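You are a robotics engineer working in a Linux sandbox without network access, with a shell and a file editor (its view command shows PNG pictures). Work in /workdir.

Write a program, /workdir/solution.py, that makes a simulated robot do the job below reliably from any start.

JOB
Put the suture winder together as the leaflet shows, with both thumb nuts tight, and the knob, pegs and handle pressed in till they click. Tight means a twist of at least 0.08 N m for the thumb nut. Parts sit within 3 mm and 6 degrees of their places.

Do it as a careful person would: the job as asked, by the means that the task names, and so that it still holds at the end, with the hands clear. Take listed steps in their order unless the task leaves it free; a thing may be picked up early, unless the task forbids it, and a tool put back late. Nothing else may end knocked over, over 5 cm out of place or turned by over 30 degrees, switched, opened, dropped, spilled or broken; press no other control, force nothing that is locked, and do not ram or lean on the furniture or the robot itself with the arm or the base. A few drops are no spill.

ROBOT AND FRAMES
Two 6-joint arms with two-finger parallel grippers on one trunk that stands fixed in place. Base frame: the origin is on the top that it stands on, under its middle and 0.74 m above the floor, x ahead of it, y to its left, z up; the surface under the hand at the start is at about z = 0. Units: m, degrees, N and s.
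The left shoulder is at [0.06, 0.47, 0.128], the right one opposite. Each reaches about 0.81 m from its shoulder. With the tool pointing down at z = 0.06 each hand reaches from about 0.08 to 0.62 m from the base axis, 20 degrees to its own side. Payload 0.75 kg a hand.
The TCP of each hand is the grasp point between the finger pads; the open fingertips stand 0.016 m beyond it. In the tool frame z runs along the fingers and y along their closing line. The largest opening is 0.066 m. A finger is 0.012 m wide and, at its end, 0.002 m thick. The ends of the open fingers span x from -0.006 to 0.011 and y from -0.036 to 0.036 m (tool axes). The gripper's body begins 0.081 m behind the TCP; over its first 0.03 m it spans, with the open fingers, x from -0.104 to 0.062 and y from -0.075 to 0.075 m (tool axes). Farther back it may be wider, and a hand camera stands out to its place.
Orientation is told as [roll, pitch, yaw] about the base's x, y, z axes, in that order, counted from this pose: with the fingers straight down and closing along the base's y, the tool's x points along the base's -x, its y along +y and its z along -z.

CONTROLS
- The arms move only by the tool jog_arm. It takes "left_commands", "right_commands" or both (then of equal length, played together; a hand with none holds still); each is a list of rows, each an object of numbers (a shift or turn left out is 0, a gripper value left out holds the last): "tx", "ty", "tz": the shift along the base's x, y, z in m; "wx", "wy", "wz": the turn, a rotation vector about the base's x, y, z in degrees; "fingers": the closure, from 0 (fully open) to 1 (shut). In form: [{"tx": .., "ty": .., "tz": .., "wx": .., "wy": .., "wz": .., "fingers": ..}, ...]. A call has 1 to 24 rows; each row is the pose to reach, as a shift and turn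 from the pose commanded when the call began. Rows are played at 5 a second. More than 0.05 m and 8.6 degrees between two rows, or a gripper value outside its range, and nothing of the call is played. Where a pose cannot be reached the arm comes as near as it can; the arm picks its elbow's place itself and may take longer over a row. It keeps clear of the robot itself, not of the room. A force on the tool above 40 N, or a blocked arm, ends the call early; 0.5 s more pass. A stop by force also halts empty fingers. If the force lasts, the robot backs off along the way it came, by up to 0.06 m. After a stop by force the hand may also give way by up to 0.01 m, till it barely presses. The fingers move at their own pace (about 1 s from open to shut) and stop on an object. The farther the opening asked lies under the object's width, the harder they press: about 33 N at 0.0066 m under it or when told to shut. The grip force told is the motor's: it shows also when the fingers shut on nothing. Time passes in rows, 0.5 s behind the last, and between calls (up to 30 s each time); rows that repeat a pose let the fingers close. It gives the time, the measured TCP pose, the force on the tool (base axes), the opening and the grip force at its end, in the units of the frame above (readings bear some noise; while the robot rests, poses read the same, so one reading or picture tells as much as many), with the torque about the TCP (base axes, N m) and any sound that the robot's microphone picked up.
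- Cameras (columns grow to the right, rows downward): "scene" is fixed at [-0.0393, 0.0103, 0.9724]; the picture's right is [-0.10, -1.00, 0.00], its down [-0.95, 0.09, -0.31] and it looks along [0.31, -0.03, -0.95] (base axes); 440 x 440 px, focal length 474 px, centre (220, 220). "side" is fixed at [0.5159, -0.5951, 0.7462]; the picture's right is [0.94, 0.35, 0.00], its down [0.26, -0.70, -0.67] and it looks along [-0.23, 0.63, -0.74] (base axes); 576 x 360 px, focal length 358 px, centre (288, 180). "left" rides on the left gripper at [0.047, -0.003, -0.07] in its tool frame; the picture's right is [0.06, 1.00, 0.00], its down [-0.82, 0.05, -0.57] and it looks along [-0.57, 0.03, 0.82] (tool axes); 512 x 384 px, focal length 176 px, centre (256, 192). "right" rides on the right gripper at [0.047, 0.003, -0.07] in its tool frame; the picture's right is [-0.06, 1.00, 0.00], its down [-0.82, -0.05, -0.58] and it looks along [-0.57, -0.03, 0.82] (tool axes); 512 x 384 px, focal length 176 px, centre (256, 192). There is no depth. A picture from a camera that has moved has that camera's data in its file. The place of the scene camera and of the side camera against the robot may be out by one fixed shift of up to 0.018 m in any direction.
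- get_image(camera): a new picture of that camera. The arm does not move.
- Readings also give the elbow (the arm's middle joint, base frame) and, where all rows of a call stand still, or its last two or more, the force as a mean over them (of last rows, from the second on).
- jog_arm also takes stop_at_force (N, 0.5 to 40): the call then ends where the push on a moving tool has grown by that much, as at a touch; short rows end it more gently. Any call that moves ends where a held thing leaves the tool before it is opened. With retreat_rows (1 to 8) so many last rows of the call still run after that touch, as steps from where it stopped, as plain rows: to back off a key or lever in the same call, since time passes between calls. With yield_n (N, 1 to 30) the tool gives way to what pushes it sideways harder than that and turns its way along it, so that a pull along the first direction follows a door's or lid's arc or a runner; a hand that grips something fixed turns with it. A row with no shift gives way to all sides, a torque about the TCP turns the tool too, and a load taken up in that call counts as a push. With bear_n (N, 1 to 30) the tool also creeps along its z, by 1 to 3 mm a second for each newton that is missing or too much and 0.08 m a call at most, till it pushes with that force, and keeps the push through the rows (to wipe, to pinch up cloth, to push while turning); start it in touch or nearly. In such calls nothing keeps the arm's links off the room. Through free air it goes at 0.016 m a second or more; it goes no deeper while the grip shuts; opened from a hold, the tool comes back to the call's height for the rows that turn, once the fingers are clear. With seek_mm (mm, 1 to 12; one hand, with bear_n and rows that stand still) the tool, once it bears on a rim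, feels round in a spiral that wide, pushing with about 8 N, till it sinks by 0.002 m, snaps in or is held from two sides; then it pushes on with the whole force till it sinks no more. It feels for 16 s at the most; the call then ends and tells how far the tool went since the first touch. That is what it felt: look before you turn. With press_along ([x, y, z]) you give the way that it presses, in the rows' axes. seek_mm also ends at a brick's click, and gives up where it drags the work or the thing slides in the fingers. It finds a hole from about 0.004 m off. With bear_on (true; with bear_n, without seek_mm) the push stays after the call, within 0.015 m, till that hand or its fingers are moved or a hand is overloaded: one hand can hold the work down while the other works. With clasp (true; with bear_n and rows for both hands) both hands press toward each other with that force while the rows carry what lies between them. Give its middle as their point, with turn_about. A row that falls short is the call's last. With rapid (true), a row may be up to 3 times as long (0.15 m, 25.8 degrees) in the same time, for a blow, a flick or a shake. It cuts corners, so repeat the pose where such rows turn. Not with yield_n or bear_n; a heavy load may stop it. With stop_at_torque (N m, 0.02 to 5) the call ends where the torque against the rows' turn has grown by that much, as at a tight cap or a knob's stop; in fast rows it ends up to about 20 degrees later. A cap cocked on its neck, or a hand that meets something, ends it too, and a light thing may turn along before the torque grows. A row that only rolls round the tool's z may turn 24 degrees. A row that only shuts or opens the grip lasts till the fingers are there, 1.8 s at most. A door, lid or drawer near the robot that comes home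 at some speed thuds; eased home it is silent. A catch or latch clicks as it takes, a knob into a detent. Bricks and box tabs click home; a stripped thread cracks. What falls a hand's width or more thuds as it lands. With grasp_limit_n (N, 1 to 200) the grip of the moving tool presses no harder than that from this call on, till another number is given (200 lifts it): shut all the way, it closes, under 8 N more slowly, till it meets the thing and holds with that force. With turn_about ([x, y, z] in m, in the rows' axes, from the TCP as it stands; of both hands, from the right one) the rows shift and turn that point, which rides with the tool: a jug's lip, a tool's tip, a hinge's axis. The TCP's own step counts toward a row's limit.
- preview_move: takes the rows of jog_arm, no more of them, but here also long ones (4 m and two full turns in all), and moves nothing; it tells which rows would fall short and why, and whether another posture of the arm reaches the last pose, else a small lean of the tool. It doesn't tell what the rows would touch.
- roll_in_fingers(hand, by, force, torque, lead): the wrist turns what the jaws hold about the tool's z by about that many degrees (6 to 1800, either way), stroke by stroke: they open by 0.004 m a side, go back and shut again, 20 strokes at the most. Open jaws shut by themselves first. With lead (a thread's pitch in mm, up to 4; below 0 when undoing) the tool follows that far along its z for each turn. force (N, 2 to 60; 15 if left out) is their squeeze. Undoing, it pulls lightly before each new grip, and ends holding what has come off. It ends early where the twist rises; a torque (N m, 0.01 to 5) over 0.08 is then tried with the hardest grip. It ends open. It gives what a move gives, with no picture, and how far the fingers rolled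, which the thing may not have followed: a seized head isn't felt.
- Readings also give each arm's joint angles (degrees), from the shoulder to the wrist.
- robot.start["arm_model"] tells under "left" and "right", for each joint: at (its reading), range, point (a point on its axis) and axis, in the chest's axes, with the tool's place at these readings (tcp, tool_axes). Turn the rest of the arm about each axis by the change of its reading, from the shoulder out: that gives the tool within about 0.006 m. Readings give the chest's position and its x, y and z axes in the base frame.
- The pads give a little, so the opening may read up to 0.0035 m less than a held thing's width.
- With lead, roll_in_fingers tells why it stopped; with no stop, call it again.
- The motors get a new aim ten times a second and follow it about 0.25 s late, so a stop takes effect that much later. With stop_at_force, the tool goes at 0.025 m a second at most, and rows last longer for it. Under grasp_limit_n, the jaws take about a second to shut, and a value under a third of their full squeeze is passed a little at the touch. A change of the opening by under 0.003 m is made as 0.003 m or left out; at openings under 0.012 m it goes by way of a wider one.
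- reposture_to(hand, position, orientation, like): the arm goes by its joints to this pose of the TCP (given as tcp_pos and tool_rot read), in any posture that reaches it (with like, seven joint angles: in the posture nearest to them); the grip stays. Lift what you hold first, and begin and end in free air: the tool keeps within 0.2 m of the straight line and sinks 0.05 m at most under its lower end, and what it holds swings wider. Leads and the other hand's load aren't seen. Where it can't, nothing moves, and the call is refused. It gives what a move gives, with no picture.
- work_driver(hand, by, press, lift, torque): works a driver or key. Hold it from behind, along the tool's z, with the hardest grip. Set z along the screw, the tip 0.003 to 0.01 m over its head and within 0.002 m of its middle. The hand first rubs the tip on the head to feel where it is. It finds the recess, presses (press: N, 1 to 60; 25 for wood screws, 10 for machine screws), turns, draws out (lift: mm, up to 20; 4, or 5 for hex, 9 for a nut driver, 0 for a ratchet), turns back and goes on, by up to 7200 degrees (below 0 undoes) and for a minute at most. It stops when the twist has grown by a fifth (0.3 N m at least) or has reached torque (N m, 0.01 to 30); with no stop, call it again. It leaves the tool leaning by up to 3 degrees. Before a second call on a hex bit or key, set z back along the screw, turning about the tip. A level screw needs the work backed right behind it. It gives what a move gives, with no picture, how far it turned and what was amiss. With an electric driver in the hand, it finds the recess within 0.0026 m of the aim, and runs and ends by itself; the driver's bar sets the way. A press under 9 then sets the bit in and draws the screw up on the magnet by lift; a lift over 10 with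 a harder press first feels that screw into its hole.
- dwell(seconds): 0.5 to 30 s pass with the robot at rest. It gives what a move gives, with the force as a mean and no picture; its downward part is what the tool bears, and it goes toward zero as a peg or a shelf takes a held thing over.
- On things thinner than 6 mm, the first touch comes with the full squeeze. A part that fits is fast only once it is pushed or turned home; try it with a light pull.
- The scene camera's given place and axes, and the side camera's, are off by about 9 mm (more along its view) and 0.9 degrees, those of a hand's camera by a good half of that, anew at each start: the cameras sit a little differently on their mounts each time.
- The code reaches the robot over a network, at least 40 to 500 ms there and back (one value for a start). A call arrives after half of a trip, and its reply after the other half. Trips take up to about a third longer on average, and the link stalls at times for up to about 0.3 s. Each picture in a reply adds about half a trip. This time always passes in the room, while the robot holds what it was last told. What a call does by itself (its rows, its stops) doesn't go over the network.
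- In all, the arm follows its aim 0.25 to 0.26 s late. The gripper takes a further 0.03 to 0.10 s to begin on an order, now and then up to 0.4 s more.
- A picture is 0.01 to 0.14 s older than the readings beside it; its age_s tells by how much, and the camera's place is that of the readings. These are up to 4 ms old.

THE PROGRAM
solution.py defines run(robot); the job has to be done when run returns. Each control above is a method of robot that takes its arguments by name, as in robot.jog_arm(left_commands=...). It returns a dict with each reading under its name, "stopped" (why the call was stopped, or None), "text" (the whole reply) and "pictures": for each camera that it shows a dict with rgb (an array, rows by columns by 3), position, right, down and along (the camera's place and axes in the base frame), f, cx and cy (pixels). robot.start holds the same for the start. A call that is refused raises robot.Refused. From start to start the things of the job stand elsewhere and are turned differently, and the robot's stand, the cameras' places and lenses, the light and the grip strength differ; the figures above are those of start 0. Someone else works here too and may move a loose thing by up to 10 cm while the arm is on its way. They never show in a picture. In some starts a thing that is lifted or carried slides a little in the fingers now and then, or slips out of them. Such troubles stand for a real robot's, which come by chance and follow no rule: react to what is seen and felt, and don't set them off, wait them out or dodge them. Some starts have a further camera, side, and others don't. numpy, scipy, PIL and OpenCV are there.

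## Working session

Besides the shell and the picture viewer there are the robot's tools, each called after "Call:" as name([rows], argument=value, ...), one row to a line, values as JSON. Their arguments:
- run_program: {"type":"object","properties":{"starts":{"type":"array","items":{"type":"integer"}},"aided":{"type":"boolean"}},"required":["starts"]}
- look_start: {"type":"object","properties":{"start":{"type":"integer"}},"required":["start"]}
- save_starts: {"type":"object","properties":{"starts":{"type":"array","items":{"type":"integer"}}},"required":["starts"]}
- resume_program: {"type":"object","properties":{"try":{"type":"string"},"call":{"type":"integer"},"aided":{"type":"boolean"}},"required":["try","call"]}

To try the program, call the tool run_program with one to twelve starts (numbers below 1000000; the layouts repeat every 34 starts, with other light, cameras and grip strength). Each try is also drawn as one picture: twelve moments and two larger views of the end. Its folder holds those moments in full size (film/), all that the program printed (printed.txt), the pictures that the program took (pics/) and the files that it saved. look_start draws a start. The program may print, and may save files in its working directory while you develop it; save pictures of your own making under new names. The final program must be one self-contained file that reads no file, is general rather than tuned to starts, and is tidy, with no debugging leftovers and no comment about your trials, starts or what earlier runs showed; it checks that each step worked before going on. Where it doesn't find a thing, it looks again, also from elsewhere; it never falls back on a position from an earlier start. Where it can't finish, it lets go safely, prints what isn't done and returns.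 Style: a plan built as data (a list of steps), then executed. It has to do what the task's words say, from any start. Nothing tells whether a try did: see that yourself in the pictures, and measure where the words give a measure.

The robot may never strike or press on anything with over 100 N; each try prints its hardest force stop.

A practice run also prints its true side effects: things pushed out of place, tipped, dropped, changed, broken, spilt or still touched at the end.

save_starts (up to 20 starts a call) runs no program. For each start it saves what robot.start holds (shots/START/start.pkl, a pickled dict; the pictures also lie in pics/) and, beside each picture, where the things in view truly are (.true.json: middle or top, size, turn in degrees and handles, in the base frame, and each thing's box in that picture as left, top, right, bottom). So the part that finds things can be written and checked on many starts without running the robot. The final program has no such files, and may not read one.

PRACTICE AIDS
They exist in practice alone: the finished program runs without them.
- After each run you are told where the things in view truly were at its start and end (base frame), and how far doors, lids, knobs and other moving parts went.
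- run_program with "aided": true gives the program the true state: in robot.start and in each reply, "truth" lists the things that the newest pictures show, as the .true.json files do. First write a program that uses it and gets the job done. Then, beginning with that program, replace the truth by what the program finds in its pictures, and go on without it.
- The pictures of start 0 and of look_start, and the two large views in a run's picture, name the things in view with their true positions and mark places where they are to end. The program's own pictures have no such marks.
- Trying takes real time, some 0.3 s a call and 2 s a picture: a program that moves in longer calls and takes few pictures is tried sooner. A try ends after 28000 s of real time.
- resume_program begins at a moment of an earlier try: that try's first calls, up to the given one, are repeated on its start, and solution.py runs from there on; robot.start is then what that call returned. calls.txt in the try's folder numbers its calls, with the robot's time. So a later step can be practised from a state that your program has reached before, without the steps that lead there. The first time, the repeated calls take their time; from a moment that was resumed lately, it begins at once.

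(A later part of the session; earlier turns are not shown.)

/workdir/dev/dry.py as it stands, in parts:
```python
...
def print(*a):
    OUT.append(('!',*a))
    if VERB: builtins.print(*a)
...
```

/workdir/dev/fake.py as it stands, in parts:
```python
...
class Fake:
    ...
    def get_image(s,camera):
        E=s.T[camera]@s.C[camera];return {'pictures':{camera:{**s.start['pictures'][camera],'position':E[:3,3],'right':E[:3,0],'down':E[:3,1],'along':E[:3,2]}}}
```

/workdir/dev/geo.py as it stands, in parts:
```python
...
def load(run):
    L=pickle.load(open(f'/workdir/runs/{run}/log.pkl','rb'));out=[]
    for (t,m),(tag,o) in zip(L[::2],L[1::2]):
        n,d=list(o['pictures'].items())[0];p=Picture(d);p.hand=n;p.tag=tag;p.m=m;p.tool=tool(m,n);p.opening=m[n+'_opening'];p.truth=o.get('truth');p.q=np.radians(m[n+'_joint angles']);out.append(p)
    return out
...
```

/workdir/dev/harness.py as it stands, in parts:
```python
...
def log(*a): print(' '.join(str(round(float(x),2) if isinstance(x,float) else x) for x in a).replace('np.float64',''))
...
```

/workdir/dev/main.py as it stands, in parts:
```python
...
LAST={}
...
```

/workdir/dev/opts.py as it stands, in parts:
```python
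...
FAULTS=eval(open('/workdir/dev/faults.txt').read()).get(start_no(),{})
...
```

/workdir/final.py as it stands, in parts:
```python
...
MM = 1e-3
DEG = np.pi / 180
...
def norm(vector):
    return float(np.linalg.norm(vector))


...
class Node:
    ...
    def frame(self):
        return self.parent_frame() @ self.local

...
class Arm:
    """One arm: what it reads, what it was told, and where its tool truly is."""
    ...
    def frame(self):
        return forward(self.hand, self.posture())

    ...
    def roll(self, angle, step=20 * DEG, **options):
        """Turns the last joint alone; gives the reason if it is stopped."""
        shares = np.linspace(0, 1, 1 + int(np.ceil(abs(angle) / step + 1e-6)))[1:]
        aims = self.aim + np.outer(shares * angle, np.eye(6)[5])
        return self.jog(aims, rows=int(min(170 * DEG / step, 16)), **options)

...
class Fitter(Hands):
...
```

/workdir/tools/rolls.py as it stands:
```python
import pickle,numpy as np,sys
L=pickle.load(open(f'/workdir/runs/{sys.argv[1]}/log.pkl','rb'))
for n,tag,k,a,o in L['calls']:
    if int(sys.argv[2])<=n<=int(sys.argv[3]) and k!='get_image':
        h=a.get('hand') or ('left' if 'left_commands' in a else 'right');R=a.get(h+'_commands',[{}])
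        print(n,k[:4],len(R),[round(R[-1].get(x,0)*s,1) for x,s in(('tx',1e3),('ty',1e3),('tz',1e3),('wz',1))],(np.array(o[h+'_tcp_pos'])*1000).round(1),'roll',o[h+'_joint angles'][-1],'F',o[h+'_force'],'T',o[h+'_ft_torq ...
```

```bash
cd /workdir && cat > tmp/twist.py <<'E'
import pickle,glob,numpy as np
rows=[]
for d in sorted(glob.glob('runs/06[12]_*')):
    L=pickle.load(open(d+'/log.pkl','rb'))['calls']
    free=[];out=[];cur=[];snaps=0
    for n,tag,k,a,o in L:
        if k=='get_image' or not isinstance(o,dict): continue
        snaps+= 'snap' in str(o.get('heard',''))
        if 'crack' in str(o.get('heard','')): print(d,'CRACK',n)
        if k!='jog_arm': continue
        h='left' if 'left_commands' in a else 'right'
        R=a[h+'_commands']; T=o[h+'_ft_torque'][2]
        ang=np.linalg.norm([R[-1].get(x,0) for x in('wx','wy','wz')])
        if 'stop_at_torque' in a:
            if cur: out.append((np.median(free),cur));cur=[];free=[]
            if not o['stopped']: free.append(T)
        elif len(R)==1 and abs(ang-2.5)<0.05: cur.append(T)
    if cur: out.append((np.median(free),cur))
    print(d[-12:],'snaps',snaps,[(round(f,2),c) for f,c in out])
    rows+=[max(c)-f for f,c in out if sum(t>0.125 for t in c)>=2]
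print(len(rows),'least net twist',np.nanmin(rows).round(3),'median',np.nanmedian(rows).round(3))
E
python3 tmp/twist.py 2>/dev/null | cut -c1-200
```

```text
061_start100 snaps 4 [(np.float64(0.06), [0.22, 0.21]), (np.float64(0.02), [0.2, 0.22])]
061_start101 snaps 4 [(np.float64(0.04), [0.18, 0.23]), (np.float64(0.05), [0.17, 0.16])]
061_start102 snaps 4 [(np.float64(0.04), [0.17, 0.16]), (np.float64(0.04), [0.0, 0.01, 0.04, 0.05, 0.03]), (np.float64(0.04), [0.19, 0.2])]
061_start103 snaps 4 [(np.float64(0.03), [0.17, 0.19]), (np.float64(0.02), [0.17, 0.14])]
/061_start92 snaps 4 [(np.float64(0.02), [0.05, 0.08, 0.02, 0.07, 0.07]), (np.float64(0.07), [0.16, 0.11, 0.04, 0.19]), (np.float64(0.03), [-0.02, -0.01, 0.01, 0.03, -0.02]), (np.float64(0.04), [0.18,
/061_start93 snaps 4 [(np.float64(0.04), [0.19, 0.2]), (np.float64(0.04), [0.11, 0.09, 0.14, 0.14])]
/061_start94 snaps 4 [(np.float64(0.03), [0.16, 0.18]), (np.float64(0.04), [0.25, 0.28])]
/061_start95 snaps 4 [(np.float64(0.03), [0.15, 0.17]), (np.float64(0.02), [0.19, 0.19])]
/061_start96 snaps 4 [(np.float64(0.05), [0.21, 0.23]), (np.float64(0.04), [0.18, 0.19])]
/061_start97 snaps 4 [(np.float64(0.04), [0.16, 0.16]), (np.float64(0.04), [0.05, 0.09, 0.05, -0.01, -0.02]), (np.float64(0.08), [0.15, 0.11, 0.21])]
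/061_start98 snaps 4 [(np.float64(0.04), [0.14, 0.18]), (np.float64(0.03), [0.15, 0.16])]
/061_start99 snaps 4 [(np.float64(0.12), [0.09, 0.0, 0.06, 0.01, 0.06]), (np.float64(0.02), [0.25, 0.31]), (np.float64(0.06), [0.27, 0.31])]
062_start104 snaps 4 [(np.float64(0.04), [0.28, 0.2]), (np.float64(0.05), [0.21, 0.25])]
062_start105 snaps 4 [(np.float64(0.03), [0.18, 0.19]), (np.float64(0.05), [0.15, 0.15])]
062_start106 snaps 4 [(np.float64(0.04), [0.16, 0.18]), (np.float64(0.04), [0.12, 0.05, 0.11, 0.16, 0.15])]
062_start107 snaps 4 [(np.float64(0.06), [0.18, 0.17]), (np.float64(0.05), [0.11, 0.1, 0.07, 0.1, 0.05]), (np.float64(0.06), [0.07, 0.09, 0.05, 0.03, 0.11]), (np.float64(nan), [0.12, 0.13, 0.14])]
062_start108 snaps 4 [(np.float64(0.06), [0.07, 0.08, 0.05, 0.09, 0.03]), (np.float64(0.02), [0.28, 0.31]), (np.float64(0.05), [-0.01, -0.01, -0.02, 0.02, 0.03]), (np.float64(0.03), [0.14, 0.18])]
062_start109 snaps 4 [(np.float64(0.02), [0.22, 0.12, 0.24]), (np.float64(0.05), [0.17, 0.15])]
062_start110 snaps 4 [(np.float64(0.04), [0.14, 0.18]), (np.float64(0.03), [0.18, 0.21])]
062_start111 snaps 4 [(np.float64(0.03), [0.2, 0.18]), (np.float64(0.03), [0.14, 0.17])]
062_start112 snaps 4 [(np.float64(0.04), [0.09, 0.06, 0.09, 0.11, 0.08]), (np.float64(0.16), [0.2, 0.18]), (np.float64(0.05), [0.2, 0.25])]
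062_start113 snaps 4 [(np.float64(0.03), [0.14, 0.16]), (np.float64(0.04), [0.29, 0.27])]
062_start114 snaps 4 [(np.float64(0.04), [0.17, 0.19]), (np.float64(0.04), [0.33, 0.29])]
062_start115 snaps 4 [(np.float64(0.02), [0.11, 0.18, 0.13]), (np.float64(0.02), [0.19, 0.19])]
48 least net twist 0.045 median 0.16
```

```bash
cd /workdir && grep -n -A45 "== tighten second nut" runs/062_start107/dev.txt | cut -c1-160 | head -70
```

```text
241:== tighten second nut call 410 shot 94 t 763 real 498
242-   screwing left -160.0 148.0 0.41
243-   gauge True 5.48 None
244-   true []
245-   gauge True 6.29 None
246-   true []
247-   closed 20.6 30.2
248-   stroke 5.43 False
249-   closed 20.9 30.3
250-   stroke 4.58 False
251-   closed 20.6 30.1
252-   stroke 3.72 False
253-   closed 20.5 29.6
254-   stroke 2.87 False
255-   closed 20.5 30.0
256-   firm 0.11 0.71 [-1.9  6.4 -3.1] 20.4
257-   firm 0.1 0.43 [-2.6  7.4 -4.7] 20.4
258-   firm 0.07 0.73 [-2.4  6.3 -5. ] 20.4
259-   firm 0.1 0.34 [-2.2  8.  -3.6] 20.4
260-   firm 0.05 0.75 [ 2.1 -2.6  0.4] 20.4
261-   stroke 2.4 False
262-   closed 20.8 29.9
263-   stroke 1.55 False
264-   closed 20.8 30.3
265-   stroke 0.69 False
266-   closed 20.6 29.5
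267-   firm 0.07 0.14 [ 1.7 -4.7 -2.4] 20.6
268-   firm 0.09 0.22 [ 2.6 -4.8 -0.3] 20.6
269-   firm 0.05 0.09 [ 2.3 -4.7 -0.5] 20.6
270-   firm 0.03 0.16 [ 2.8 -4.3 -0.6] 20.6
271-   firm 0.11 -0.05 [ 1.7 -3.3 -0.7] 20.6
272-   stroke 0.37 False
273-   closed 20.6 30.1
274-   firm 0.12 0.4 [-1.  -1.2 -2.2] 20.6
275-   firm 0.13 0.62 [-0.2 -2.4 -2.4] 20.6
276-   firm 0.14 0.62 [ 1.2 -7.2 -0.6] 20.6
277-   stroke 0.11 True
278-Done: tighten the second nut.
279-== mount handle call 504 shot 96 t 935 real 586
280-   holes 0.0
281-find handle 1 [(1.93,[268,-295,8])]
282-  twins [1.62, 1.35]
283-   plan 6.95 right detour
284-   shifted block ((0.67), (0.85)) [ 0.3  -2.9  -2.06  0.05  0.52 -0.62]
285-   reach 0.98 ['base', 'block']
286-   ends [0.98 0.98] 0.82
```

```bash
cd /workdir && grep -n -B2 -A22 "def firm" src/j_skill.py | head -80; grep -n -A22 "def spin_down" src/j_skill.py
```

```text
570-            arm.slide(tool, 0.008, 1.5 * MM)
571-
572:    def firm(self, arm):
573-        """Turns on by a few degrees; whether the twist holds at well over what is asked for."""
574-        twists = []
575-        for _ in range(5):
576-            arm.roll(2.5 * DEG)
577-            twists.append(arm.twist)
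578-            log("   firm", twists[-1], (arm.aim - arm.joints)[5] / DEG, arm.force, arm.opening / MM)
579-            if sum(twist > TIGHT for twist in twists) == 2:
580-                return True
581-        return False
582-
583-    def stroke(self, nut, stance, angle, step):
584-        """Turns a gripped nut by an angle, or till the twist rises; whether it is tight then."""
585-        arm, parts = stance.arm, int(np.ceil(angle / min(165 * DEG, 15 * step)))
586-        for _ in range(parts):
587-            stopped = arm.roll(angle / parts, step, stop_at_torque=0.08)
588-            if arm.opening < 0.8 * stance.grip.width:
589-                raise Trouble(f"the fingers slid off the {nut.name}")
590-            if stopped or arm.twist > 0.8 * TIGHT:
591-                return self.firm(arm)
592-        return False
593-
594-    def spin_down(self, nut, stance, first, last):
594:    def spin_down(self, nut, stance, first, last):
595-        """Turns a nut stroke by stroke; whether it gets tight by the time that it must be down."""
596-        arm = stance.arm
597-        height = self.gauge(nut, arm)
598-        while height > -0.003:
599-            arm.roll(first - arm.posture()[5])
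600-            self.round_nut(nut, stance, height)
601-            self.close(nut, stance)
602-            tight = self.stroke(nut, stance, last - first, (20 if height > 0.0023 else 7) * DEG)
603-            height -= PITCH * max(arm.posture()[5] - first, 0.3 * (last - first)) / (2 * np.pi)
604-            log("   stroke", height / MM, tight)
605-            arm.set_fingers(stance.opening)
606-            if tight and height > 0.0025:
607-                raise Trouble(f"the {nut.name} jams before it is down")
608-            if tight:
609-                return True
610-        return False
611-
612-    def restart(self, nut, stance):
613-        """Lifts a nut that has slid past the start of the thread and lowers it till it catches."""
614-        arm = stance.arm
615-        height = self.gauge(nut, arm)
616-        self.round_nut(nut, stance, height)
```

```bash
cd /workdir && python3 tools/rolls.py 062_start107 478 503 | cut -c1-220; echo; grep -A3 "   firm" runs/06[12]_*/dev.txt | grep -E "firm|stroke.*True" | awk '{$1=substr($1,6,12); print}' | cut -c1-90 | grep -B2 True | head -150
```

```text
478 jog_ 2 [-0.0, -0.1, -0.2, 0.4] [222.6  59.4  70.3] roll -151.1 F [1.0, -4.0, -0.2] T 0.01 op 0.0317  
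479 jog_ 8 [0.0, 0.0, 0.0, 153.8] [221.9  59.1  72.6] roll 2.5 F [-3.0, 4.5, -1.2] T -0.01 op 0.0317  
480 jog_ 8 [0.0, 0.0, 0.0, 153.8] [222.9  58.   71. ] roll 156.1 F [1.6, -3.9, -0.5] T 0.01 op 0.0317  
481 jog_ 4 [-2.1, 6.0, -15.1, -0.0] [221.5  61.6  66.7] roll 156.5 F [0.8, -0.9, 2.5] T 0.03 op 0.0317  
482 jog_ 2 [2.3, -4.8, 3.9, -1.0] [222.6  59.8  67.2] roll 155.7 F [-4.6, 10.3, -0.7] T 0.05 op 0.0317  
483 jog_ 2 [0.0, -1.1, 8.3, 0.2] [223.3  60.   67.3] roll 155.7 F [2.8, -3.5, 0.0] T -0.05 op 0.0206  
484 jog_ 15 [0.0, 0.0, 0.0, -102.6] [224.8  58.4  67.1] roll 53.4 F [-1.7, 3.9, -7.8] T 0.11 op 0.0206  
485 jog_ 1 [0.0, 0.0, 0.0, -2.5] [224.8  58.3  67.1] roll 50.8 F [1.7, -4.7, -2.4] T 0.07 op 0.0206  
486 jog_ 1 [0.0, 0.0, 0.0, -2.5] [224.8  58.3  67. ] roll 48.4 F [2.6, -4.8, -0.3] T 0.09 op 0.0206  
487 jog_ 1 [0.0, 0.0, 0.0, -2.5] [224.7  58.2  67. ] roll 45.7 F [2.3, -4.7, -0.5] T 0.05 op 0.0206  
488 jog_ 1 [0.0, 0.0, 0.0, -2.5] [224.7  58.2  67. ] roll 43.4 F [2.8, -4.3, -0.6] T 0.03 op 0.0206  
489 jog_ 1 [0.0, 0.0, 0.0, -2.5] [224.7  58.1  67. ] roll 40.6 F [1.7, -3.3, -0.7] T 0.11 op 0.0206  
490 jog_ 2 [2.1, -1.7, -0.1, 0.4] [224.6  59.   67.3] roll 40.5 F [-1.8, 5.2, -2.9] T 0.01 op 0.0316  
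491 jog_ 6 [0.0, 0.0, 0.0, 116.0] [224.8  56.1  67. ] roll 155.7 F [3.5, -9.5, 1.1] T 0.01 op 0.0316  
492 jog_ 3 [-4.6, 4.4, 8.8, -0.9] [223.3  60.4  71.6] roll 156.3 F [5.9, -10.1, -2.2] T 0.06 op 0.0316  
493 jog_ 4 [1.9, -5.0, -17.8, 0.0] [223.5  56.5  67.6] roll 156.5 F [-2.4, 5.8, 0.7] T -0.01 op 0.0316  
494 jog_ 2 [0.7, 3.4, 1.0, 0.1] [222.   59.6  67. ] roll 156.5 F [-5.3, 10.7, -1.3] T 0.02 op 0.0316  
495 jog_ 2 [-0.9, -1.1, 6.5, 0.1] [223.5  60.3  67.2] roll 156.3 F [2.8, -4.2, 0.5] T 0.02 op 0.0206  
496 jog_ 15 [0.0, 0.0, 0.0, -102.6] [224.1  59.9  67.2] roll 129.5 F [-1.4, 5.2, -0.3] T -0.12 op 0.0206  stopped in row 5 (left hand): the torque grew by the amount 
497 repo 1 [0.0, 0.0, 0.0, 0] [224.1  59.9  67.2] roll 129.6 F [-3.9, 4.8, -5.1] T 0.0 op 0.0206  
498 repo 1 [0.0, 0.0, 0.0, 0] [ 293.5 -436.7  334.5] roll 6.2 F [-1.7, -0.6, -3.6] T 0.05 op 0.0294  
499 jog_ 1 [0.0, 0.0, 0.0, -2.5] [224.1  59.8  67.2] roll 127.5 F [-1.0, -1.2, -2.2] T 0.12 op 0.0206  
500 jog_ 1 [0.0, 0.0, 0.0, -2.5] [224.1  59.8  67.2] roll 125.2 F [-0.2, -2.4, -2.4] T 0.13 op 0.0206  
501 jog_ 1 [0.0, 0.0, 0.0, -2.5] [224.2  59.8  67.2] roll 122.7 F [1.2, -7.2, -0.6] T 0.14 op 0.0206  
502 jog_ 2 [0.1, -0.1, 0.0, 0.7] [224.   60.4  67.7] roll 122.4 F [1.8, -3.9, -1.0] T -0.05 op 0.0316  
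503 jog_ 2 [-0.2, 0.6, 0.5, -0.3] [224.2  60.4  67.9] roll 122.4 F [0.2, -2.5, -2.4] T 0.04 op 0.0406  

061_start100 firm 0.22 1.09 [-2.2 -3.7 1. ] 20.7
061_start100 firm 0.21 1.14 [ 2.2 4.6 -0.3] 20.7
061_start100 stroke -0.6 True
061_start100 firm 0.2 0.85 [4.8 2.2 1.5] 20.7
061_start100 firm 0.22 1.18 [1.8 1.4 0.3] 20.7
061_start100 stroke -0.37 True
061_start101 firm 0.18 0.97 [ 1.7 2. -0.4] 20.5
061_start101 firm 0.23 1.12 [-2.2 -0.8 -1.2] 20.5
061_start101 stroke -0.05 True
061_start101 firm 0.17 0.55 [5. 4.7 0.2] 20.5
061_start101 firm 0.16 0.68 [-1. -0.1 0. ] 20.5
061_start101 stroke -0.11 True
061_start102 firm 0.17 0.72 [-0.1 -2.6 -0.2] 20.9
061_start102 firm 0.16 0.66 [-1.1 -1.1 0. ] 20.9
061_start102 stroke -0.18 True
--
061_start102 firm 0.19 0.72 [-0.9 -4.9 0.7] 20.4
061_start102 firm 0.2 1.18 [ 0.1 1.2 -0.2] 20.4
061_start102 stroke -0.08 True
061_start103 firm 0.17 1.08 [-2.4 -3.4 0.2] 20.6
061_start103 firm 0.19 0.85 [-0.8 -2.1 0.5] 20.3
061_start103 stroke -0.31 True
061_start103 firm 0.17 0.65 [-3.6 -5. 0.1] 20.6
061_start103 firm 0.14 0.65 [-2.9 -4.4 -0.1] 20.6
061_start103 stroke -0.81 True
--
061_start92/ firm 0.04 0.57 [ 7.1 -12.7 0.2] 20.0
061_start92/ firm 0.19 0.64 [ 0.4 -1.5 -5.4] 19.8
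061_start92/ stroke -0.92 True
--
061_start92/ firm 0.18 0.79 [-3.3 -5.2 -0.7] 20.3
061_start92/ firm 0.2 1.07 [-2.2 -3.1 0.1] 20.3
061_start92/ stroke 0.13 True
061_start93/ firm 0.19 0.69 [-1. 0.2 0. ] 20.6
061_start93/ firm 0.2 0.94 [-0.9 1.3 0.2] 20.6
061_start93/ stroke 0.45 True
--
061_start93/ firm 0.14 0.4 [ 1.8 -5.5 0.2] 20.6
061_start93/ firm 0.14 0.78 [ 2.3 -5. -1.2] 20.6
061_start93/ stroke 0.82 True
061_start94/ firm 0.16 0.77 [ 8.6 12.1 2.5] 20.7
061_start94/ firm 0.18 0.84 [ 9.4 10.9 3. ] 20.7
061_start94/ stroke 1.05 True
061_start94/ firm 0.25 0.89 [-9.7 11.3 -1.9] 20.7
061_start94/ firm 0.28 1.42 [-10.3 10.8 -0.8] 20.7
061_start94/ stroke -0.53 True
061_start95/ firm 0.15 0.6 [1.1 0.5 0.1] 20.7
061_start95/ firm 0.17 0.67 [ 1.3 1. -1.2] 20.3
061_start95/ stroke -0.09 True
061_start95/ firm 0.19 0.77 [4.3 2.6 0.3] 20.7
061_start95/ firm 0.19 0.73 [3.4 2.8 1.8] 20.7
061_start95/ stroke 0.16 True
061_start96/ firm 0.21 0.92 [-3.8 -8.4 -2.2] 20.6
061_start96/ firm 0.23 0.95 [-3.7 -7.5 -1.5] 20.6
061_start96/ stroke -0.33 True
061_start96/ firm 0.18 0.82 [2.2 2.7 0.5] 21.0
061_start96/ firm 0.19 0.59 [-2.5 -3.5 -0.3] 21.0
061_start96/ stroke 0.48 True
061_start97/ firm 0.16 1.14 [-0.9 -2.8 -0.1] 20.7
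061_start97/ firm 0.16 1.03 [-4.1 -8.4 -1. ] 20.7
061_start97/ stroke -0.13 True
--
061_start97/ firm 0.11 1.1 [ 0.1 -2.3 3. ] 20.5
061_start97/ firm 0.21 1.25 [-1.5 0.9 -0.7] 20.5
061_start97/ stroke 0.23 True
061_start98/ firm 0.14 0.76 [6. 7.2 0.3] 20.5
061_start98/ firm 0.18 0.81 [6.6 8.6 2.2] 20.5
061_start98/ stroke -0.13 True
061_start98/ firm 0.15 0.89 [-6.8 -6.1 -1.6] 20.5
061_start98/ firm 0.16 1.01 [-6.8 -7.5 -2.5] 20.5
061_start98/ stroke -0.26 True
--
061_start99/ firm 0.25 0.98 [-3.3 3.6 -0.4] 20.4
061_start99/ firm 0.31 1.42 [-3. 4.1 0. ] 20.7
061_start99/ stroke -0.28 True
061_start99/ firm 0.27 1.36 [-1.6 4.7 -1. ] 20.7
061_start99/ firm 0.31 1.42 [-0.7 -1.5 -0.3] 20.7
061_start99/ stroke 0.49 True
062_start104 firm 0.28 1.31 [-1.3 -5. -0.3] 20.5
062_start104 firm 0.2 1.11 [ 0. -1.1 -0.1] 20.5
062_start104 stroke -0.31 True
062_start104 firm 0.21 0.91 [-0.3 -0.6 0.3] 20.5
062_start104 firm 0.25 0.83 [3. 2.5 0.2] 20.5
062_start104 stroke -0.34 True
062_start105 firm 0.18 0.71 [3.9 7.5 1.8] 20.8
062_start105 firm 0.19 1.21 [ 1.2 -0.3 -0.2] 20.8
062_start105 stroke -0.43 True
062_start105 firm 0.15 0.76 [ 0.7 1. -0.4] 20.8
062_start105 firm 0.15 0.76 [ 1.8 2.8 -0.2] 20.8
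062_start105 stroke 0.53 True
062_start106 firm 0.16 0.93 [-2.8 -4.6 0.4] 20.5
062_start106 firm 0.18 1.06 [-1.1 -2.7 -0.2] 20.5
062_start106 stroke -0.83 True
--
062_start106 firm 0.16 0.64 [-3.6 -3.1 0.4] 20.5
062_start106 firm 0.15 0.77 [-3.8 -3. -0.7] 20.5
062_start106 stroke -0.34 True
062_start107 firm 0.18 0.87 [ 3.3 -8.4 5.6] 20.4
062_start107 firm 0.17 1.11 [-0.5 0.3 -0.7] 20.4
062_start107 stroke -0.13 True
--
062_start107 firm 0.13 0.62 [-0.2 -2.4 -2.4] 20.6
062_start107 firm 0.14 0.62 [ 1.2 -7.2 -0.6] 20.6
062_start107 stroke 0.11 True
--
062_start108 firm 0.28 1.16 [2. 2.7 0.1] 20.5
062_start108 firm 0.31 1.29 [3.2 3.9 2.9] 20.7
062_start108 stroke -0.15 True
--
062_start108 firm 0.14 0.66 [-4.5 -4.7 -0.4] 20.7
062_start108 firm 0.18 0.86 [ 2.9 3.3 -0.3] 20.7
062_start108 stroke 0.02 True
--
062_start109 firm 0.12 0.64 [ 0.8 -3.7 2.6] 20.5
062_start109 firm 0.24 1.09 [-1.8 3. -0.2] 20.5
062_start109 stroke -0.1 True
062_start109 firm 0.17 0.96 [ 1.2 -4.3 -0.1] 20.5
062_start109 firm 0.15 0.91 [ 0.5 -3.2 -0.8] 20.5
062_start109 stroke 0.87 True
062_start110 firm 0.14 0.57 [ 0.2 -0.5 -0.7] 20.5
062_start110 firm 0.18 1.07 [1.4 5.3 1.6] 20.5
062_start110 stroke -0.33 True
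062_start110 firm 0.18 0.8 [ 1. 1. -0.1] 20.5
062_start110 firm 0.21 1.03 [2.7 0.8 0.1] 20.5
062_start110 stroke -0.49 True
062_start111 firm 0.2 0.53 [ 1.6 -0.5 -0.6] 20.6
062_start111 firm 0.18 0.66 [-0.6 -0.8 0.2] 20.6
062_start111 stroke 0.46 True
062_start111 firm 0.14 0.58 [ 7.2 -10.4 4. ] 20.9
062_start111 firm 0.17 0.65 [ 7. -10.6 2.5] 20.9
062_start111 stroke 0.07 True
--
062_start112 firm 0.2 0.94 [-0.6 -0.6 0.7] 20.7
062_start112 firm 0.18 1.16 [-1.1 -0.1 -0.6] 20.7
062_start112 stroke 0.15 True
062_start112 firm 0.2 1.0 [-2.9 -5.7 -4.9] 20.7
062_start112 firm 0.25 1.31 [-3.5 -5.9 -5.5] 20.7
062_start112 stroke -1.36 True
062_start113 firm 0.14 0.96 [-0.9 0.2 0.5] 20.5
062_start113 firm 0.16 0.86 [-4.6 7.9 -1.8] 20.5
062_start113 stroke 0.7 True
062_start113 firm 0.29 1.42 [-4.4 5.1 0.9] 20.7
062_start113 firm 0.27 1.69 [-4.3 4.4 -0.1] 20.7
062_start113 stroke -0.24 True
062_start114 firm 0.17 0.7 [ 2.5 -3.7 1.6] 20.5
062_start114 firm 0.19 0.7 [ 2.3 -3.9 -0.3] 20.5
062_start114 stroke 0.55 True
062_start114 firm 0.33 1.67 [-2.1 2.9 0.2] 20.5
062_start114 firm 0.29 1.48 [-2.9 3.1 0.1] 20.5
062_start114 stroke 0.24 True
```

```bash
cd /workdir && cat dev/dev_solution.py; echo ------; cat dev/lib.py; echo ------; cat dev/main.py; echo ------; cat dev/opts.py; echo ------; cat dev/harness.py | cut -c1-200
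```

```text
exec(open('/workdir/dev/lib.py').read()); exec(open('/workdir/dev/harness.py').read())
exec(open('/workdir/dev/main.py').read())
------
import pickle,sys,time,glob,os
sys.path.insert(0,'/workdir/tools')
from sheet import sheet
from tr import truth
for f in sorted(glob.glob('/workdir/src/*.py'),key=lambda f:(lambda b:b[0]+(b[1] if b[1]!='_' else '0'))(os.path.basename(f))): exec(compile(open(f).read(),f,'exec'))
np.set_printoptions(precision=2,suppress=True,linewidth=200)
U6=np.array([MM]*3+[DEG]*3)
def rd(o,n): return pose(o[n+'_tcp_pos'],Rotation.from_euler('xyz',o[n+'_tool_rot'],degrees=True).as_matrix()@TOOL_DOWN)
def draw(p,bodies,z=2,crop=None,which=None,reach=3):
    im=cv2.resize(p.rgb.astype(np.uint8),None,fx=z,fy=z,interpolation=cv2.INTER_CUBIC)
    for sh,T in (which or bodies):
        if sh is SHAPES['table'] or isinstance(sh,Balls): continue
        o=Outline(p,sh,T,bodies,reach)
        if not len(o.points): continue
        for u,n,ee in zip(o.pixels,o.normals,o.errors(np.zeros(len(o.points)))):
            c=(0,255,0) if abs(ee)<0.7 else (255,160,0) if abs(ee)<100 else (255,0,255)
            P=lambda u:tuple((((u+.5)*z-.5)*16).astype(int))
            if .7<abs(ee)<100: cv2.line(im,P(u),P(u-n*ee),c,1,cv2.LINE_AA,4)
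            cv2.circle(im,P(u),14,c,-1,cv2.LINE_AA,4)
    if crop is not None: im=im[crop[1]*z:crop[3]*z,crop[0]*z:crop[2]*z]
    return np.ascontiguousarray(im)
KIND={'winder base':'base','yellow line reel':'reel','reel axle':'axle','guide roller':'roller','winding wheel':'winding wheel','crank wheel':'crank wheel','axle knob':'knob','thumb nut':'nut','winding peg':'peg','crank handle':'handle','peg block':'block','leaflet':'leaflet','spool rest':'rest'}
def true_frames(TR):
    """start poses from a truth list -> {name: frame}"""
    out={};rest=[t for t in TR if t['name']=='spool rest']
    for t in TR:
        k=KIND[t['name']];R=rz(t['yaw']*DEG)
        if k in('reel','axle','knob'): R=rz(rest[0]['yaw']*DEG)@ry((-90 if k=='axle' else 90)*DEG)
        if k=='handle': R=R@rx(-90*DEG)
        T=pose(t['centre']-R@SHAPES[k].middle,R)
        if k in('base','rest','block','leaflet'): T=pose((*t['centre'][:2],0),R)
        out[[n for n in THINGS if THINGS[n]==k and n not in out][0]]=T
    return out
------
import traceback
_run=run
_World=World
LAST={}
def run(robot):
    to_file();r=Proxy(robot);t0=time.time()
    class W(_World):
        def __init__(s,rb): super().__init__(rb);LAST['w']=s
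    globals()['World']=W
    depth=[0]
    for m in('mount','tighten','straighten'):
        def wrap_(f):
            def g(self,name,**k):
                r.tag=name;log('==',f.__name__,name,'call',r.n,'shot',len(SHOTS),'t %.0f'%r.time,'real %.0f'%(time.time()-t0))
                depth[0]+=1
                try: f(self,name,**k)
                except Trouble as t:
                    if depth[0]>1: raise
                    print('Giving (dev goes on):',t);let_go(self)
                finally: depth[0]-=1
            return g
        setattr(Fitter,m,wrap_(getattr(Fitter,m)))
    try: _run(r)
    except Exception: print(traceback.format_exc()[-1500:])
    finally:
        save_logs(LAST['w']);print('calls',r.n,'shots',len(SHOTS),'real %.0f cpu %.0f'%(time.time()-t0,time.process_time()))
if os.path.exists('/workdir/dev/opts.py'): exec(open('/workdir/dev/opts.py').read())
------
# fault injection by start number
FAULTS=eval(open('/workdir/dev/faults.txt').read()).get(start_no(),{})
if 'only' in FAULTS: PLAN=tuple(p for p in PLAN if p[1] in FAULTS['only'] and (p[0]!='tighten' or FAULTS.get('tighten')))
def drop(self,thing):
    arm=thing.parent;print('The fault: dropping',thing.name,(thing.middle()/MM).round());arm.set_fingers(min(arm.opening+12*MM,FULL_OPENING));arm.check_hold({'stopped':'left the tool'})
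_pick=Hands.pick_up
def pick(self,thing,stance):
    _pick(self,thing,stance)
    if FAULTS.get(thing.name)=='lift':
        del FAULTS[thing.name];stance.arm.slide(shifted(stance.arm.frame(),[.004,.008,0]));drop(self,thing)
Hands.pick_up=pick
BIAS={}
_home=Fitter.home
def home(self,thing):
    f,s=_home(self,thing);return shifted(f,BIAS.get(thing.name,np.zeros(3))),s
Fitter.home=home
_line=Fitter.line_up
def line(self,thing,offset=0.0):
    f=FAULTS.pop(thing.name,'') if FAULTS.get(thing.name) not in('lift','carry') else ''
    if f=='hover':
        a=thing.parent;a.slide(shifted(a.frame(),[-.008,-.008,.012]));drop(self,thing)
    if isinstance(f,tuple):
        ang=np.random.default_rng(start_no()+len(thing.name)).uniform(0,6.3);BIAS[thing.name]=rz(ang)@[f[0]*MM,0,0];log('fault',thing.name,BIAS[thing.name]/MM,f[1])
    out=_line(self,thing,offset)
    if isinstance(f,tuple):
        thing.put(thing.parent,shifted(thing.frame(),-f[1]*MM*EZ),IN_FINGERS);out=shifted(out,f[1]*MM*EZ)
    return out
Fitter.line_up=line
_sq=Fitter.square_up
def sq(self,thing): BIAS.pop(thing.name,0);_sq(self,thing)
Fitter.square_up=sq
_press=Fitter.press
def press(self,thing):
    if thing.name in FAULTS.get('jam',[]):
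        FAULTS['jam'].remove(thing.name);log('fault jam [] ');return False
    return _press(self,thing)
Fitter.press=press
_follow2=Arm.follow
def follow2(self,postures,pace=.04,opening=None,learn=True):
    t=self.held
    if t and FAULTS.get(t.name)=='carry' and pace>.025 and norm(t.middle()[:2]-forward(self.hand,np.atleast_2d(postures)[-1])[:2,3])>.05:
        del FAULTS[t.name];way=np.vstack([self.posture(),postures]);way=np.vstack([np.linspace(a,b,30) for a,b in zip(way,way[1:])])
        P=forward(self.hand,way)[:,:3,3];s=np.r_[0,np.cumsum(norm_of(np.diff(P,axis=0)))]
        u=np.random.default_rng(start_no()*31+len(t.name)).uniform(.35,1);k=max(1,int(np.searchsorted(s,u*s[-1])))
        _follow2(self,way[1:k+1],pace,None,False);at=t.middle();self.set_fingers(min(self.opening+12*MM,FULL_OPENING));self.robot.dwell(seconds=1.0)
        T=[x for x in self.robot.get_image(camera='scene').get('truth',[]) if KIND[x['name']]==t.kind]
        x=min(T,key=lambda x:norm(np.array(x['centre'])-at)) if T else None;B=inverse(LAST['w'].things['base'].frame())
        print('The fault: dropping',t.name,(carry(B,at)/MM).round(),'->',x and ((carry(B,x['centre'])/MM).round(),(np.array(x['centre'])/MM).round(),x['tilt']))
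        self.check_hold({'stopped':'left the tool'})
    return _follow2(self,postures,pace,opening,learn)
Arm.follow=follow2
_fetch=Hands.fetch
def fetch2(self,thing,target):
    if FAULTS.get(thing.name)=='flip':
        del FAULTS[thing.name];print('The fault: flipping',thing.name);thing.put(None,thing.end_for_end(thing.frame()),AT_REST);thing.reversible=False
        out=_fetch(self,thing,target);thing.reversible=True;return out
    return _fetch(self,thing,target)
Hands.fetch=fetch2
_gauge=Fitter.gauge
def gauge2(self,nut,arm):
    h=_gauge(self,nut,arm);T=[(x['centre'][2],x['tilt']) for x in self.world.robot.last.get('truth',[]) if x['name']=='thumb nut' and norm(np.array(x['centre'])-nut.middle())<.02];log('   true',T);return h
Fitter.gauge=gauge2

_sq2=Fitter.square_up
def sq2(self,thing):
    _sq2(self,thing)
    if thing.name in FAULTS.get('askew',{}):
        ang=FAULTS['askew'].pop(thing.name)*DEG;arm=thing.parent;W=self.things[thing.seat.host].frame();print('The fault: askew',thing.name,round(ang/DEG))
        arm.follow(backward(arm.hand,W@pose(rotation=rz(np.linspace(0,ang,6)[1:]))@inverse(W)@arm.frame()),0.003,learn=False)
Fitter.square_up=sq2
------
# dev only: call counting, state snapshots, truth seeding
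class Proxy:
    def __init__(s,r,n=0): s.r=r;s.n=n;s.start=r.start;s.Refused=r.Refused;s.log=[];s.tag='';s.time=0
    def __getattr__(s,k):
        f=getattr(s.r,k)
        def g(**a):
            s.n+=1;o=f(**a);s.last=o;s.time=o.get('time',s.time)
            s.log.append((s.n,s.tag,k,a,{x:y for x,y in o.items() if x not in('pictures',)}));return o
        return g
def get_state(w):
    nm=lambda p:None if p is None else getattr(p,'name',None) or p.hand
    return dict(n=w.robot.n,cov=w.belief.covariance.copy(),things={n:(t.known,nm(t.parent),t.local.copy(),{k:v for k,v in vars(t).items() if isinstance(v,(bool,int,float,str))}) for n,t in w.things.it
        arms={n:dict(err=a.errors.angles.copy(),play=a.play.angles.copy(),cam=a.camera.local.copy(),held=nm(a.held),rest={k:getattr(a,k) for k in('joints','aim','opening','told_mount','extra_lags','ga
def set_state(w,S):
    look={**w.things,**w.arms,None:None};w.belief.covariance=S['cov'].copy()
    for n,(k,p,l,x) in S['things'].items(): t=w.things[n];vars(t).update(x);t.known,t.parent,t.local=k,look[p],l.copy()
    for n,d in S['arms'].items():
        a=w.arms[n];a.errors.angles=d['err'].copy();a.play.angles=d['play'].copy();a.camera.local=d['cam'].copy();a.held=look[d['held']]
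        for k,v in d['rest'].items(): setattr(a,k,v.copy() if hasattr(v,'copy') else v)
    w.robot.n=S['n']
def snap(w,tag):
    pickle.dump(get_state(w),open(f'state_{tag}.pkl','wb'));open('snaps.txt','a').write(f'{tag}@{w.robot.n} ')
def resumed(robot,path,start):
    r=Proxy(robot);r.start=pickle.load(open(f'/workdir/shots/{start%34}/start.pkl','rb'));w=World(r);set_state(w,pickle.load(open(path,'rb')));return w
SHOTS=[]
_shoot=World.shoot
def shoot_logged(self,arm):
    sh=_shoot(self,arm)
    if isinstance(self.robot,Proxy): SHOTS.append((self.robot.tag,arm.hand,sh.picture.rgb.astype(np.uint8),sh.picture.told,sh.picture.f,get_state(self)))
    return sh
World.shoot=shoot_logged
def save_logs(w): pickle.dump(dict(shots=SHOTS,calls=w.robot.log),open('log.pkl','wb'))
def start_no(): return int(os.getcwd().split('start')[-1].split('_')[0])
def seed_truth(w,s):
    TF=true_frames(truth(s%34))
    for n,T in TF.items(): w.things[n].put(None,T,spread_of((.5,.5,.1),(.05,.05,.5)))
    if 'leaflet' not in TF: w.things['leaflet'].put(None,at_mm(-300,0,0,rz(90*DEG)),spread_of(1,1))
    B=w.things['block'].frame()
    if 'first peg' not in TF: w.things['first peg'].put(None,B@at_mm(0,0,7),spread_of(1,1))
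    if 'second peg' not in TF:
        x=carry(inverse(B),w.things['first peg'].middle())[0]
        w.things['second peg'].put(None,B@at_mm(0 if abs(x)>.02 else -45,0,7),spread_of(1,1))
def old_shot(entry):
    """(world, shot) as they were when a logged picture was taken"""
    tag,hand,rgb,told,f,S=entry;fk=Fake(0);w=World(Proxy(fk));set_state(w,S)
    data=dict(rgb=rgb,f=f,cx=256,cy=192,position=told[:3,3],right=told[:3,0],down=told[:3,1],along=told[:3,2])
    a=w.arms[hand];p=Picture(data);p.balance(a.gains);return w,Shot(a,p,a.joints,a.opening,w.robot_parts(a))
exec(open('/workdir/dev/fake.py').read())
def begin(robot):
    w=World(Proxy(robot))
    for a in w.arms.values(): a.take_aim(np.r_[a.joints[0],PARKED[a.hand][1:5],a.joints[5]])
    for a in w.arms.values(): w.park(a)
    seed_truth(w,start_no())
    for a in w.arms.values():
        sg=SIDES[a.hand]
        for k,(f,lean) in enumerate(((-90,0),(0,30),(170,15),(60,30))):
            q=w.viewpoint(a,w.things['base'].middle(),.25,f*sg*DEG,lean*DEG)
            if q is None: continue
            w.travel(a,q);sh=w.shoot(a);w.measure_fingers(sh);w.measure(sh,w.things['base'])
        w.park(a)
    return w
def brief(o,h):
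    return '%s F%s op%.1f ff%.0f | %s'%((np.array(o[h+'_tcp_pos'])*1000).round(1),np.array(o.get(h+'_mean force',o[h+'_force'])).round(1),o[h+'_opening']*1000,o[h+'_finger_force'],o['stopped'])
def log(*a): print(' '.join(str(round(float(x),2) if isinstance(x,float) else x) for x in a).replace('np.float64',''))
def state(h,t,tag=''):
    a=t.parent;s,o=h.progress(t);print(tag,'short %.1f off %.1f'%(s/MM,o/MM),'F',a.force.round(0),'op %.1f'%(a.opening/MM),a.reply['stopped'] or '')
def said(a):
    T=a['text'];print('   >>',' | '.join(l for l in T.split('\n') if not any(k in l[:24] for k in('left_','right_','chest','joints allow','stops so far')))[:520])
MOVES=[]
_follow=Arm.follow
def follow_logged(self,postures,pace=.04,opening=None,learn=True):
    j0,a0,x0=self.joints.copy(),self.aim.copy(),self.extra_lags.copy();want=np.atleast_2d(postures)-self.errors.angles-self.play.angles
    _follow(self,postures,pace,opening,learn)
    if learn: MOVES.append(dict(hand=self.hand,j0=j0,a0=a0,want=want,j1=self.joints.copy(),a1=self.aim.copy(),pace=pace,x0=x0,n=self.robot.n if isinstance(self.robot,Proxy) else 0))
Arm.follow=follow_logged
def save_logs(w): pickle.dump(dict(shots=SHOTS,calls=w.robot.log,moves=MOVES),open('log.pkl','wb'))

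def tru(w,name):
    k=THINGS[name];T=[t for t in w.robot.last.get('truth',[]) if KIND[t['name']]==k]
    if not T: return None
    t=min(T,key=lambda t:norm(np.array(t['centre'])-w.things[name].middle()));return carry(inverse(w.things['base'].frame()),t['centre'])/MM,t.get('yaw')

import builtins
def to_file():
    F=open('dev.txt','w',buffering=1)
    def pr(*a,**k):
        t=' '.join(map(str,a));F.write(t+'\n')
        if t.startswith(('Mishap','Giving','Not done','Traceback','calls','Skipping','The ')): builtins.print(t)
    globals()['print']=pr

def rebuild(S,k):
    """world as at shot k, with shots 0..k"""
    w,_=old_shot(S[k]);shots=[]
    for e in S[:k+1]:
        w2,sh=old_shot(e);a=w.arms[sh.arm.hand];shots.append(Shot(a,sh.picture,sh.joints.copy(),sh.opening,sh.robot_parts))
    return w,shots

def true_turn(w,wheel):
    if not w.robot.start.get('truth'): return None
    T={KIND[t['name']]:t for t in w.robot.get_image(camera='scene').get('truth',[])}
    if wheel.kind not in T or 'base' not in T: return None
    m=180 if wheel.kind=='winding wheel' else 360
    return 'true',(T[wheel.kind]['yaw']-T['base']['yaw']+m/2)%m-m/2
```

```bash
cd /workdir && cat >> dev/opts.py <<'E'

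if 'twist' in FAULTS:
    def nut_yaw(self,arm):
        T=[x for x in self.world.robot.get_image(camera=arm.hand).get('truth',[]) if x['name']=='thumb nut']
        x=min(T,key=lambda x:norm(np.array(x['centre'])-arm.frame()[:3,3])) if T else None
        return x and (x['yaw'],round(x['centre'][2]/MM,2))
    def note(self,arm,tag): log('   TW',tag,'twist',arm.twist,'roll',arm.joints[5]/DEG,'lag',(arm.aim-arm.joints)[5]/DEG,'op',arm.opening/MM,'nut',nut_yaw(self,arm),arm.reply.get('heard',''))
    _roll=Arm.roll
    def roll2(self,angle,step=20*DEG,**o):
        out=_roll(self,angle,step,**o)
        if self.opening<.025: note(LAST['f'],self,'roll %.1f %s'%(angle/DEG,'stop' if out else ''))
        return out
    Arm.roll=roll2
    _firm=Fitter.firm
    _stroke=Fitter.stroke
    def stroke2(self,nut,stance,angle,step):
        LAST['f']=self;arm=stance.arm;note(self,arm,'closed')
        ok=_stroke(self,nut,stance,angle,step)
        if ok:
            log('   TW tight declared')
            if nut.name=='first nut':
                for _ in range(10): arm.roll(2.5*DEG)
            log('   TW undo')
            for _ in range(24): arm.roll(-1.5*DEG)
        return ok
    Fitter.stroke=stroke2
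E
python3 - <<'E'
f={s:{'only':['winding wheel','crank wheel','first nut','second nut'],'tighten':1,'twist':1} for s in (93,107,106,98)}
open('/workdir/dev/faults.txt','w').write(repr(f))
E
cp dev/dev_solution.py solution.py
```

```text
(no output)
```

Call:
run_program(starts=[93,107,106,98], aided=true)

```text
start 93: the program ran to its end; ended at 606 s after 493 calls; force stops 0; side effects: none; picture: runs/064_start93/film.png
truly, at the start (base frame, m): winder base middle [0.232, 0.014, 0.04], turned 91.0 degrees; yellow line reel middle [0.46, 0.266, 0.055], turned -57.0 degrees; reel axle middle [0.373, 0.3, 0.022], turned -177.0 degrees; guide roller middle [0.297, 0.394, 0.01], turned -11.0 degrees; winding wheel middle [0.547, -0.25, 0.014], turned -15.0 degrees; crank wheel middle [0.382, -0.418, 0.014], turned 68.0 degrees; axle knob middle [0.368, 0.226, 0.022], turned 174.0 degrees; thumb nut middle [0.357, 0.031, 0.006], turned 155.0 degrees; thumb nut middle [0.451, -0.063, 0.006], turned 143.0 degrees; winding peg middle [0.381, -0.164, 0.038], turned -74.0 degrees; winding peg middle [0.393, -0.207, 0.038], turned -74.0 degrees; crank handle middle [0.244, -0.305, 0.008], turned -100.0 degrees; spool rest middle [0.421, 0.27, 0.017], turned -96.0 degrees; peg block middle [0.393, -0.207, 0.009], turned -74.0 degrees; leaflet middle [0.632, 0.034, 0.133], turned -90.0 degrees
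truly, at the end (base frame, m): winder base middle [0.232, 0.014, 0.04], turned 91.0 degrees; yellow line reel middle [0.46, 0.266, 0.055], turned -57.0 degrees; reel axle middle [0.373, 0.3, 0.022], turned -177.0 degrees; guide roller middle [0.297, 0.394, 0.01], turned -11.0 degrees; winding wheel middle [0.267, 0.045, 0.032], turned 91.0 degrees; crank wheel middle [0.219, 0.106, 0.032], turned 88.0 degrees; axle knob middle [0.368, 0.226, 0.022], turned 174.0 degrees; thumb nut middle [0.219, 0.106, 0.053], turned -101.0 degrees; thumb nut middle [0.267, 0.045, 0.053], turned -171.0 degrees; winding peg middle [0.381, -0.164, 0.038], turned -74.0 degrees; winding peg middle [0.393, -0.207, 0.038], turned -74.0 degrees; crank handle middle [0.244, -0.305, 0.008], turned -100.0 degrees; spool rest middle [0.421, 0.27, 0.017], turned -96.0 degrees; peg block middle [0.393, -0.207, 0.009], turned -74.0 degrees
Giving (dev goes on): the winding wheel can't be made out
Giving (dev goes on): the crank wheel can't be made out
calls 493 shots 60 real 389 cpu 35

start 107: the program ran to its end; ended at 792 s after 516 calls; force stops 0; side effects: none; picture: runs/064_start107/film.png
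truly, at the start (base frame, m): winder base middle [0.255, -0.032, 0.04], turned 102.0 degrees; yellow line reel middle [0.286, 0.266, 0.055], turned -33.0 degrees; reel axle middle [0.193, 0.262, 0.022], turned -153.0 degrees; guide roller middle [0.406, 0.091, 0.01], turned 26.0 degrees; winding wheel middle [0.448, -0.04, 0.014], turned -171.0 degrees; crank wheel middle [0.429, -0.44, 0.014], turned -161.0 degrees; axle knob middle [0.218, 0.192, 0.022], turned -162.0 degrees; thumb nut middle [0.157, -0.249, 0.006], turned 17.0 degrees; thumb nut middle [0.573, -0.257, 0.006], turned 37.0 degrees; winding peg middle [0.429, -0.26, 0.038], turned -70.0 degrees; winding peg middle [0.445, -0.302, 0.038], turned -70.0 degrees; crank handle middle [0.269, -0.295, 0.008], turned -64.0 degrees; spool rest middle [0.248, 0.254, 0.017], turned -72.0 degrees; peg block middle [0.445, -0.303, 0.009], turned -70.0 degrees; leaflet middle [0.632, -0.015, 0.133], turned -90.0 degrees
truly, at the end (base frame, m): winder base middle [0.255, -0.032, 0.04], turned 102.0 degrees; yellow line reel middle [0.286, 0.266, 0.055], turned -33.0 degrees; reel axle middle [0.193, 0.262, 0.022], turned -153.0 degrees; guide roller middle [0.406, 0.091, 0.01], turned 26.0 degrees; winding wheel middle [0.283, 0.004, 0.032], turned -76.0 degrees; crank wheel middle [0.224, 0.056, 0.032], turned 106.0 degrees; axle knob middle [0.218, 0.192, 0.022], turned -162.0 degrees; thumb nut middle [0.224, 0.056, 0.053], turned -118.0 degrees; thumb nut middle [0.283, 0.005, 0.053], turned 8.0 degrees; winding peg middle [0.429, -0.26, 0.038], turned -70.0 degrees; winding peg middle [0.445, -0.302, 0.038], turned -70.0 degrees; crank handle middle [0.269, -0.295, 0.008], turned -64.0 degrees;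 spool rest middle [0.248, 0.254, 0.017], turned -72.0 degrees; peg block middle [0.445, -0.303, 0.009], turned -70.0 degrees
Mishap with the winding wheel: the winding wheel slipped out of the right hand.
Giving (dev goes on): the winding wheel can't be made out
Giving (dev goes on): the crank wheel can't be made out
calls 516 shots 63 real 463 cpu 38

start 106: the program ran to its end; ended at 817 s after 480 calls; force stops 0; side effects: none; picture: runs/064_start106/film.png
truly, at the start (base frame, m): winder base middle [0.406, -0.024, 0.04], turned -101.0 degrees; yellow line reel middle [0.433, 0.325, 0.055], turned -43.0 degrees; reel axle middle [0.341, 0.338, 0.022], turned -163.0 degrees; guide roller middle [0.211, -0.061, 0.01], turned -115.0 degrees; winding wheel middle [0.47, -0.318, 0.014], turned 48.0 degrees; crank wheel middle [0.183, -0.142, 0.014], turned 73.0 degrees; axle knob middle [0.352, 0.264, 0.022], turned -172.0 degrees; thumb nut middle [0.193, -0.279, 0.006], turned 41.0 degrees; thumb nut middle [0.143, 0.025, 0.006], turned 125.0 degrees; winding peg middle [0.316, -0.267, 0.038], turned -91.0 degrees; winding peg middle [0.315, -0.312, 0.038], turned -91.0 degrees; crank handle middle [0.247, -0.307, 0.008], turned 131.0 degrees; peg block middle [0.315, -0.312, 0.009], turned -91.0 degrees; spool rest middle [0.394, 0.32, 0.017], turned -82.0 degrees; leaflet middle [0.632, -0.015, 0.133], turned -90.0 degrees
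truly, at the end (base frame, m): winder base middle [0.406, -0.024, 0.04], turned -101.0 degrees; yellow line reel middle [0.433, 0.325, 0.055], turned -43.0 degrees; reel axle middle [0.341, 0.338, 0.022], turned -163.0 degrees; guide roller middle [0.211, -0.061, 0.01], turned -115.0 degrees; winding wheel middle [0.366, -0.046, 0.032], turned -101.0 degrees; crank wheel middle [0.4, -0.116, 0.032], turned -103.0 degrees; axle knob middle [0.352, 0.264, 0.022], turned -172.0 degrees; thumb nut middle [0.366, -0.046, 0.053], turned -150.0 degrees; thumb nut middle [0.4, -0.116, 0.053], turned -24.0 degrees; winding peg middle [0.316, -0.267, 0.038], turned -91.0 degrees; winding peg middle [0.315, -0.312, 0.038], turned -91.0 degrees; crank handle middle [0.247, -0.307, 0.008], turned 131.0 degrees; peg block middle [0.315, -0.312, 0.009], turned -91.0 degrees; spool rest middle [0.394, 0.32, 0.017], turned -82.0 degrees
Giving (dev goes on): the winding wheel can't be made out
Giving (dev goes on): the crank wheel can't be made out
calls 480 shots 60 real 469 cpu 38

start 98: the program ran to its end; ended at 791 s after 473 calls; force stops 0; side effects: none; picture: runs/064_start98/film.png
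truly, at the start (base frame, m): winder base middle [0.41, -0.027, 0.04], turned -93.0 degrees; yellow line reel middle [0.383, 0.281, 0.055], turned -81.0 degrees; reel axle middle [0.318, 0.348, 0.022], turned 159.0 degrees; guide roller middle [0.255, 0.154, 0.01], turned 98.0 degrees; winding wheel middle [0.138, -0.088, 0.014], turned -30.0 degrees; crank wheel middle [0.08, -0.272, 0.014], turned -9.0 degrees; axle knob middle [0.282, 0.282, 0.022], turned 150.0 degrees; thumb nut middle [0.231, 0.062, 0.006], turned 139.0 degrees; thumb nut middle [0.33, -0.228, 0.006], turned 54.0 degrees; winding peg middle [0.41, -0.224, 0.038], turned -104.0 degrees; winding peg middle [0.399, -0.267, 0.038], turned -104.0 degrees; crank handle middle [0.235, -0.283, 0.008], turned 159.0 degrees; peg block middle [0.399, -0.267, 0.009], turned -104.0 degrees; spool rest middle [0.348, 0.301, 0.017], turned -120.0 degrees; leaflet middle [0.635, -0.002, 0.133], turned -90.0 degrees
truly, at the end (base frame, m): winder base middle [0.41, -0.027, 0.04], turned -93.0 degrees; yellow line reel middle [0.383, 0.281, 0.055], turned -81.0 degrees; reel axle middle [0.318, 0.348, 0.022], turned 159.0 degrees; guide roller middle [0.255, 0.154, 0.01], turned 98.0 degrees; winding wheel middle [0.373, -0.055, 0.032], turned -93.0 degrees; crank wheel middle [0.417, -0.12, 0.032], turned -96.0 degrees; axle knob middle [0.282, 0.282, 0.022], turned 150.0 degrees; thumb nut middle [0.417, -0.12, 0.053], turned 171.0 degrees; thumb nut middle [0.373, -0.056, 0.053], turned -17.0 degrees; winding peg middle [0.41, -0.224, 0.038], turned -104.0 degrees; winding peg middle [0.399, -0.267, 0.038], turned -104.0 degrees; crank handle middle [0.235, -0.283, 0.008], turned 159.0 degrees;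 spool rest middle [0.348, 0.301, 0.017], turned -120.0 degrees; peg block middle [0.399, -0.267, 0.009], turned -104.0 degrees
Giving (dev goes on): the winding wheel can't be made out
Giving (dev goes on): the crank wheel can't be made out
calls 473 shots 60 real 447 cpu 35
```

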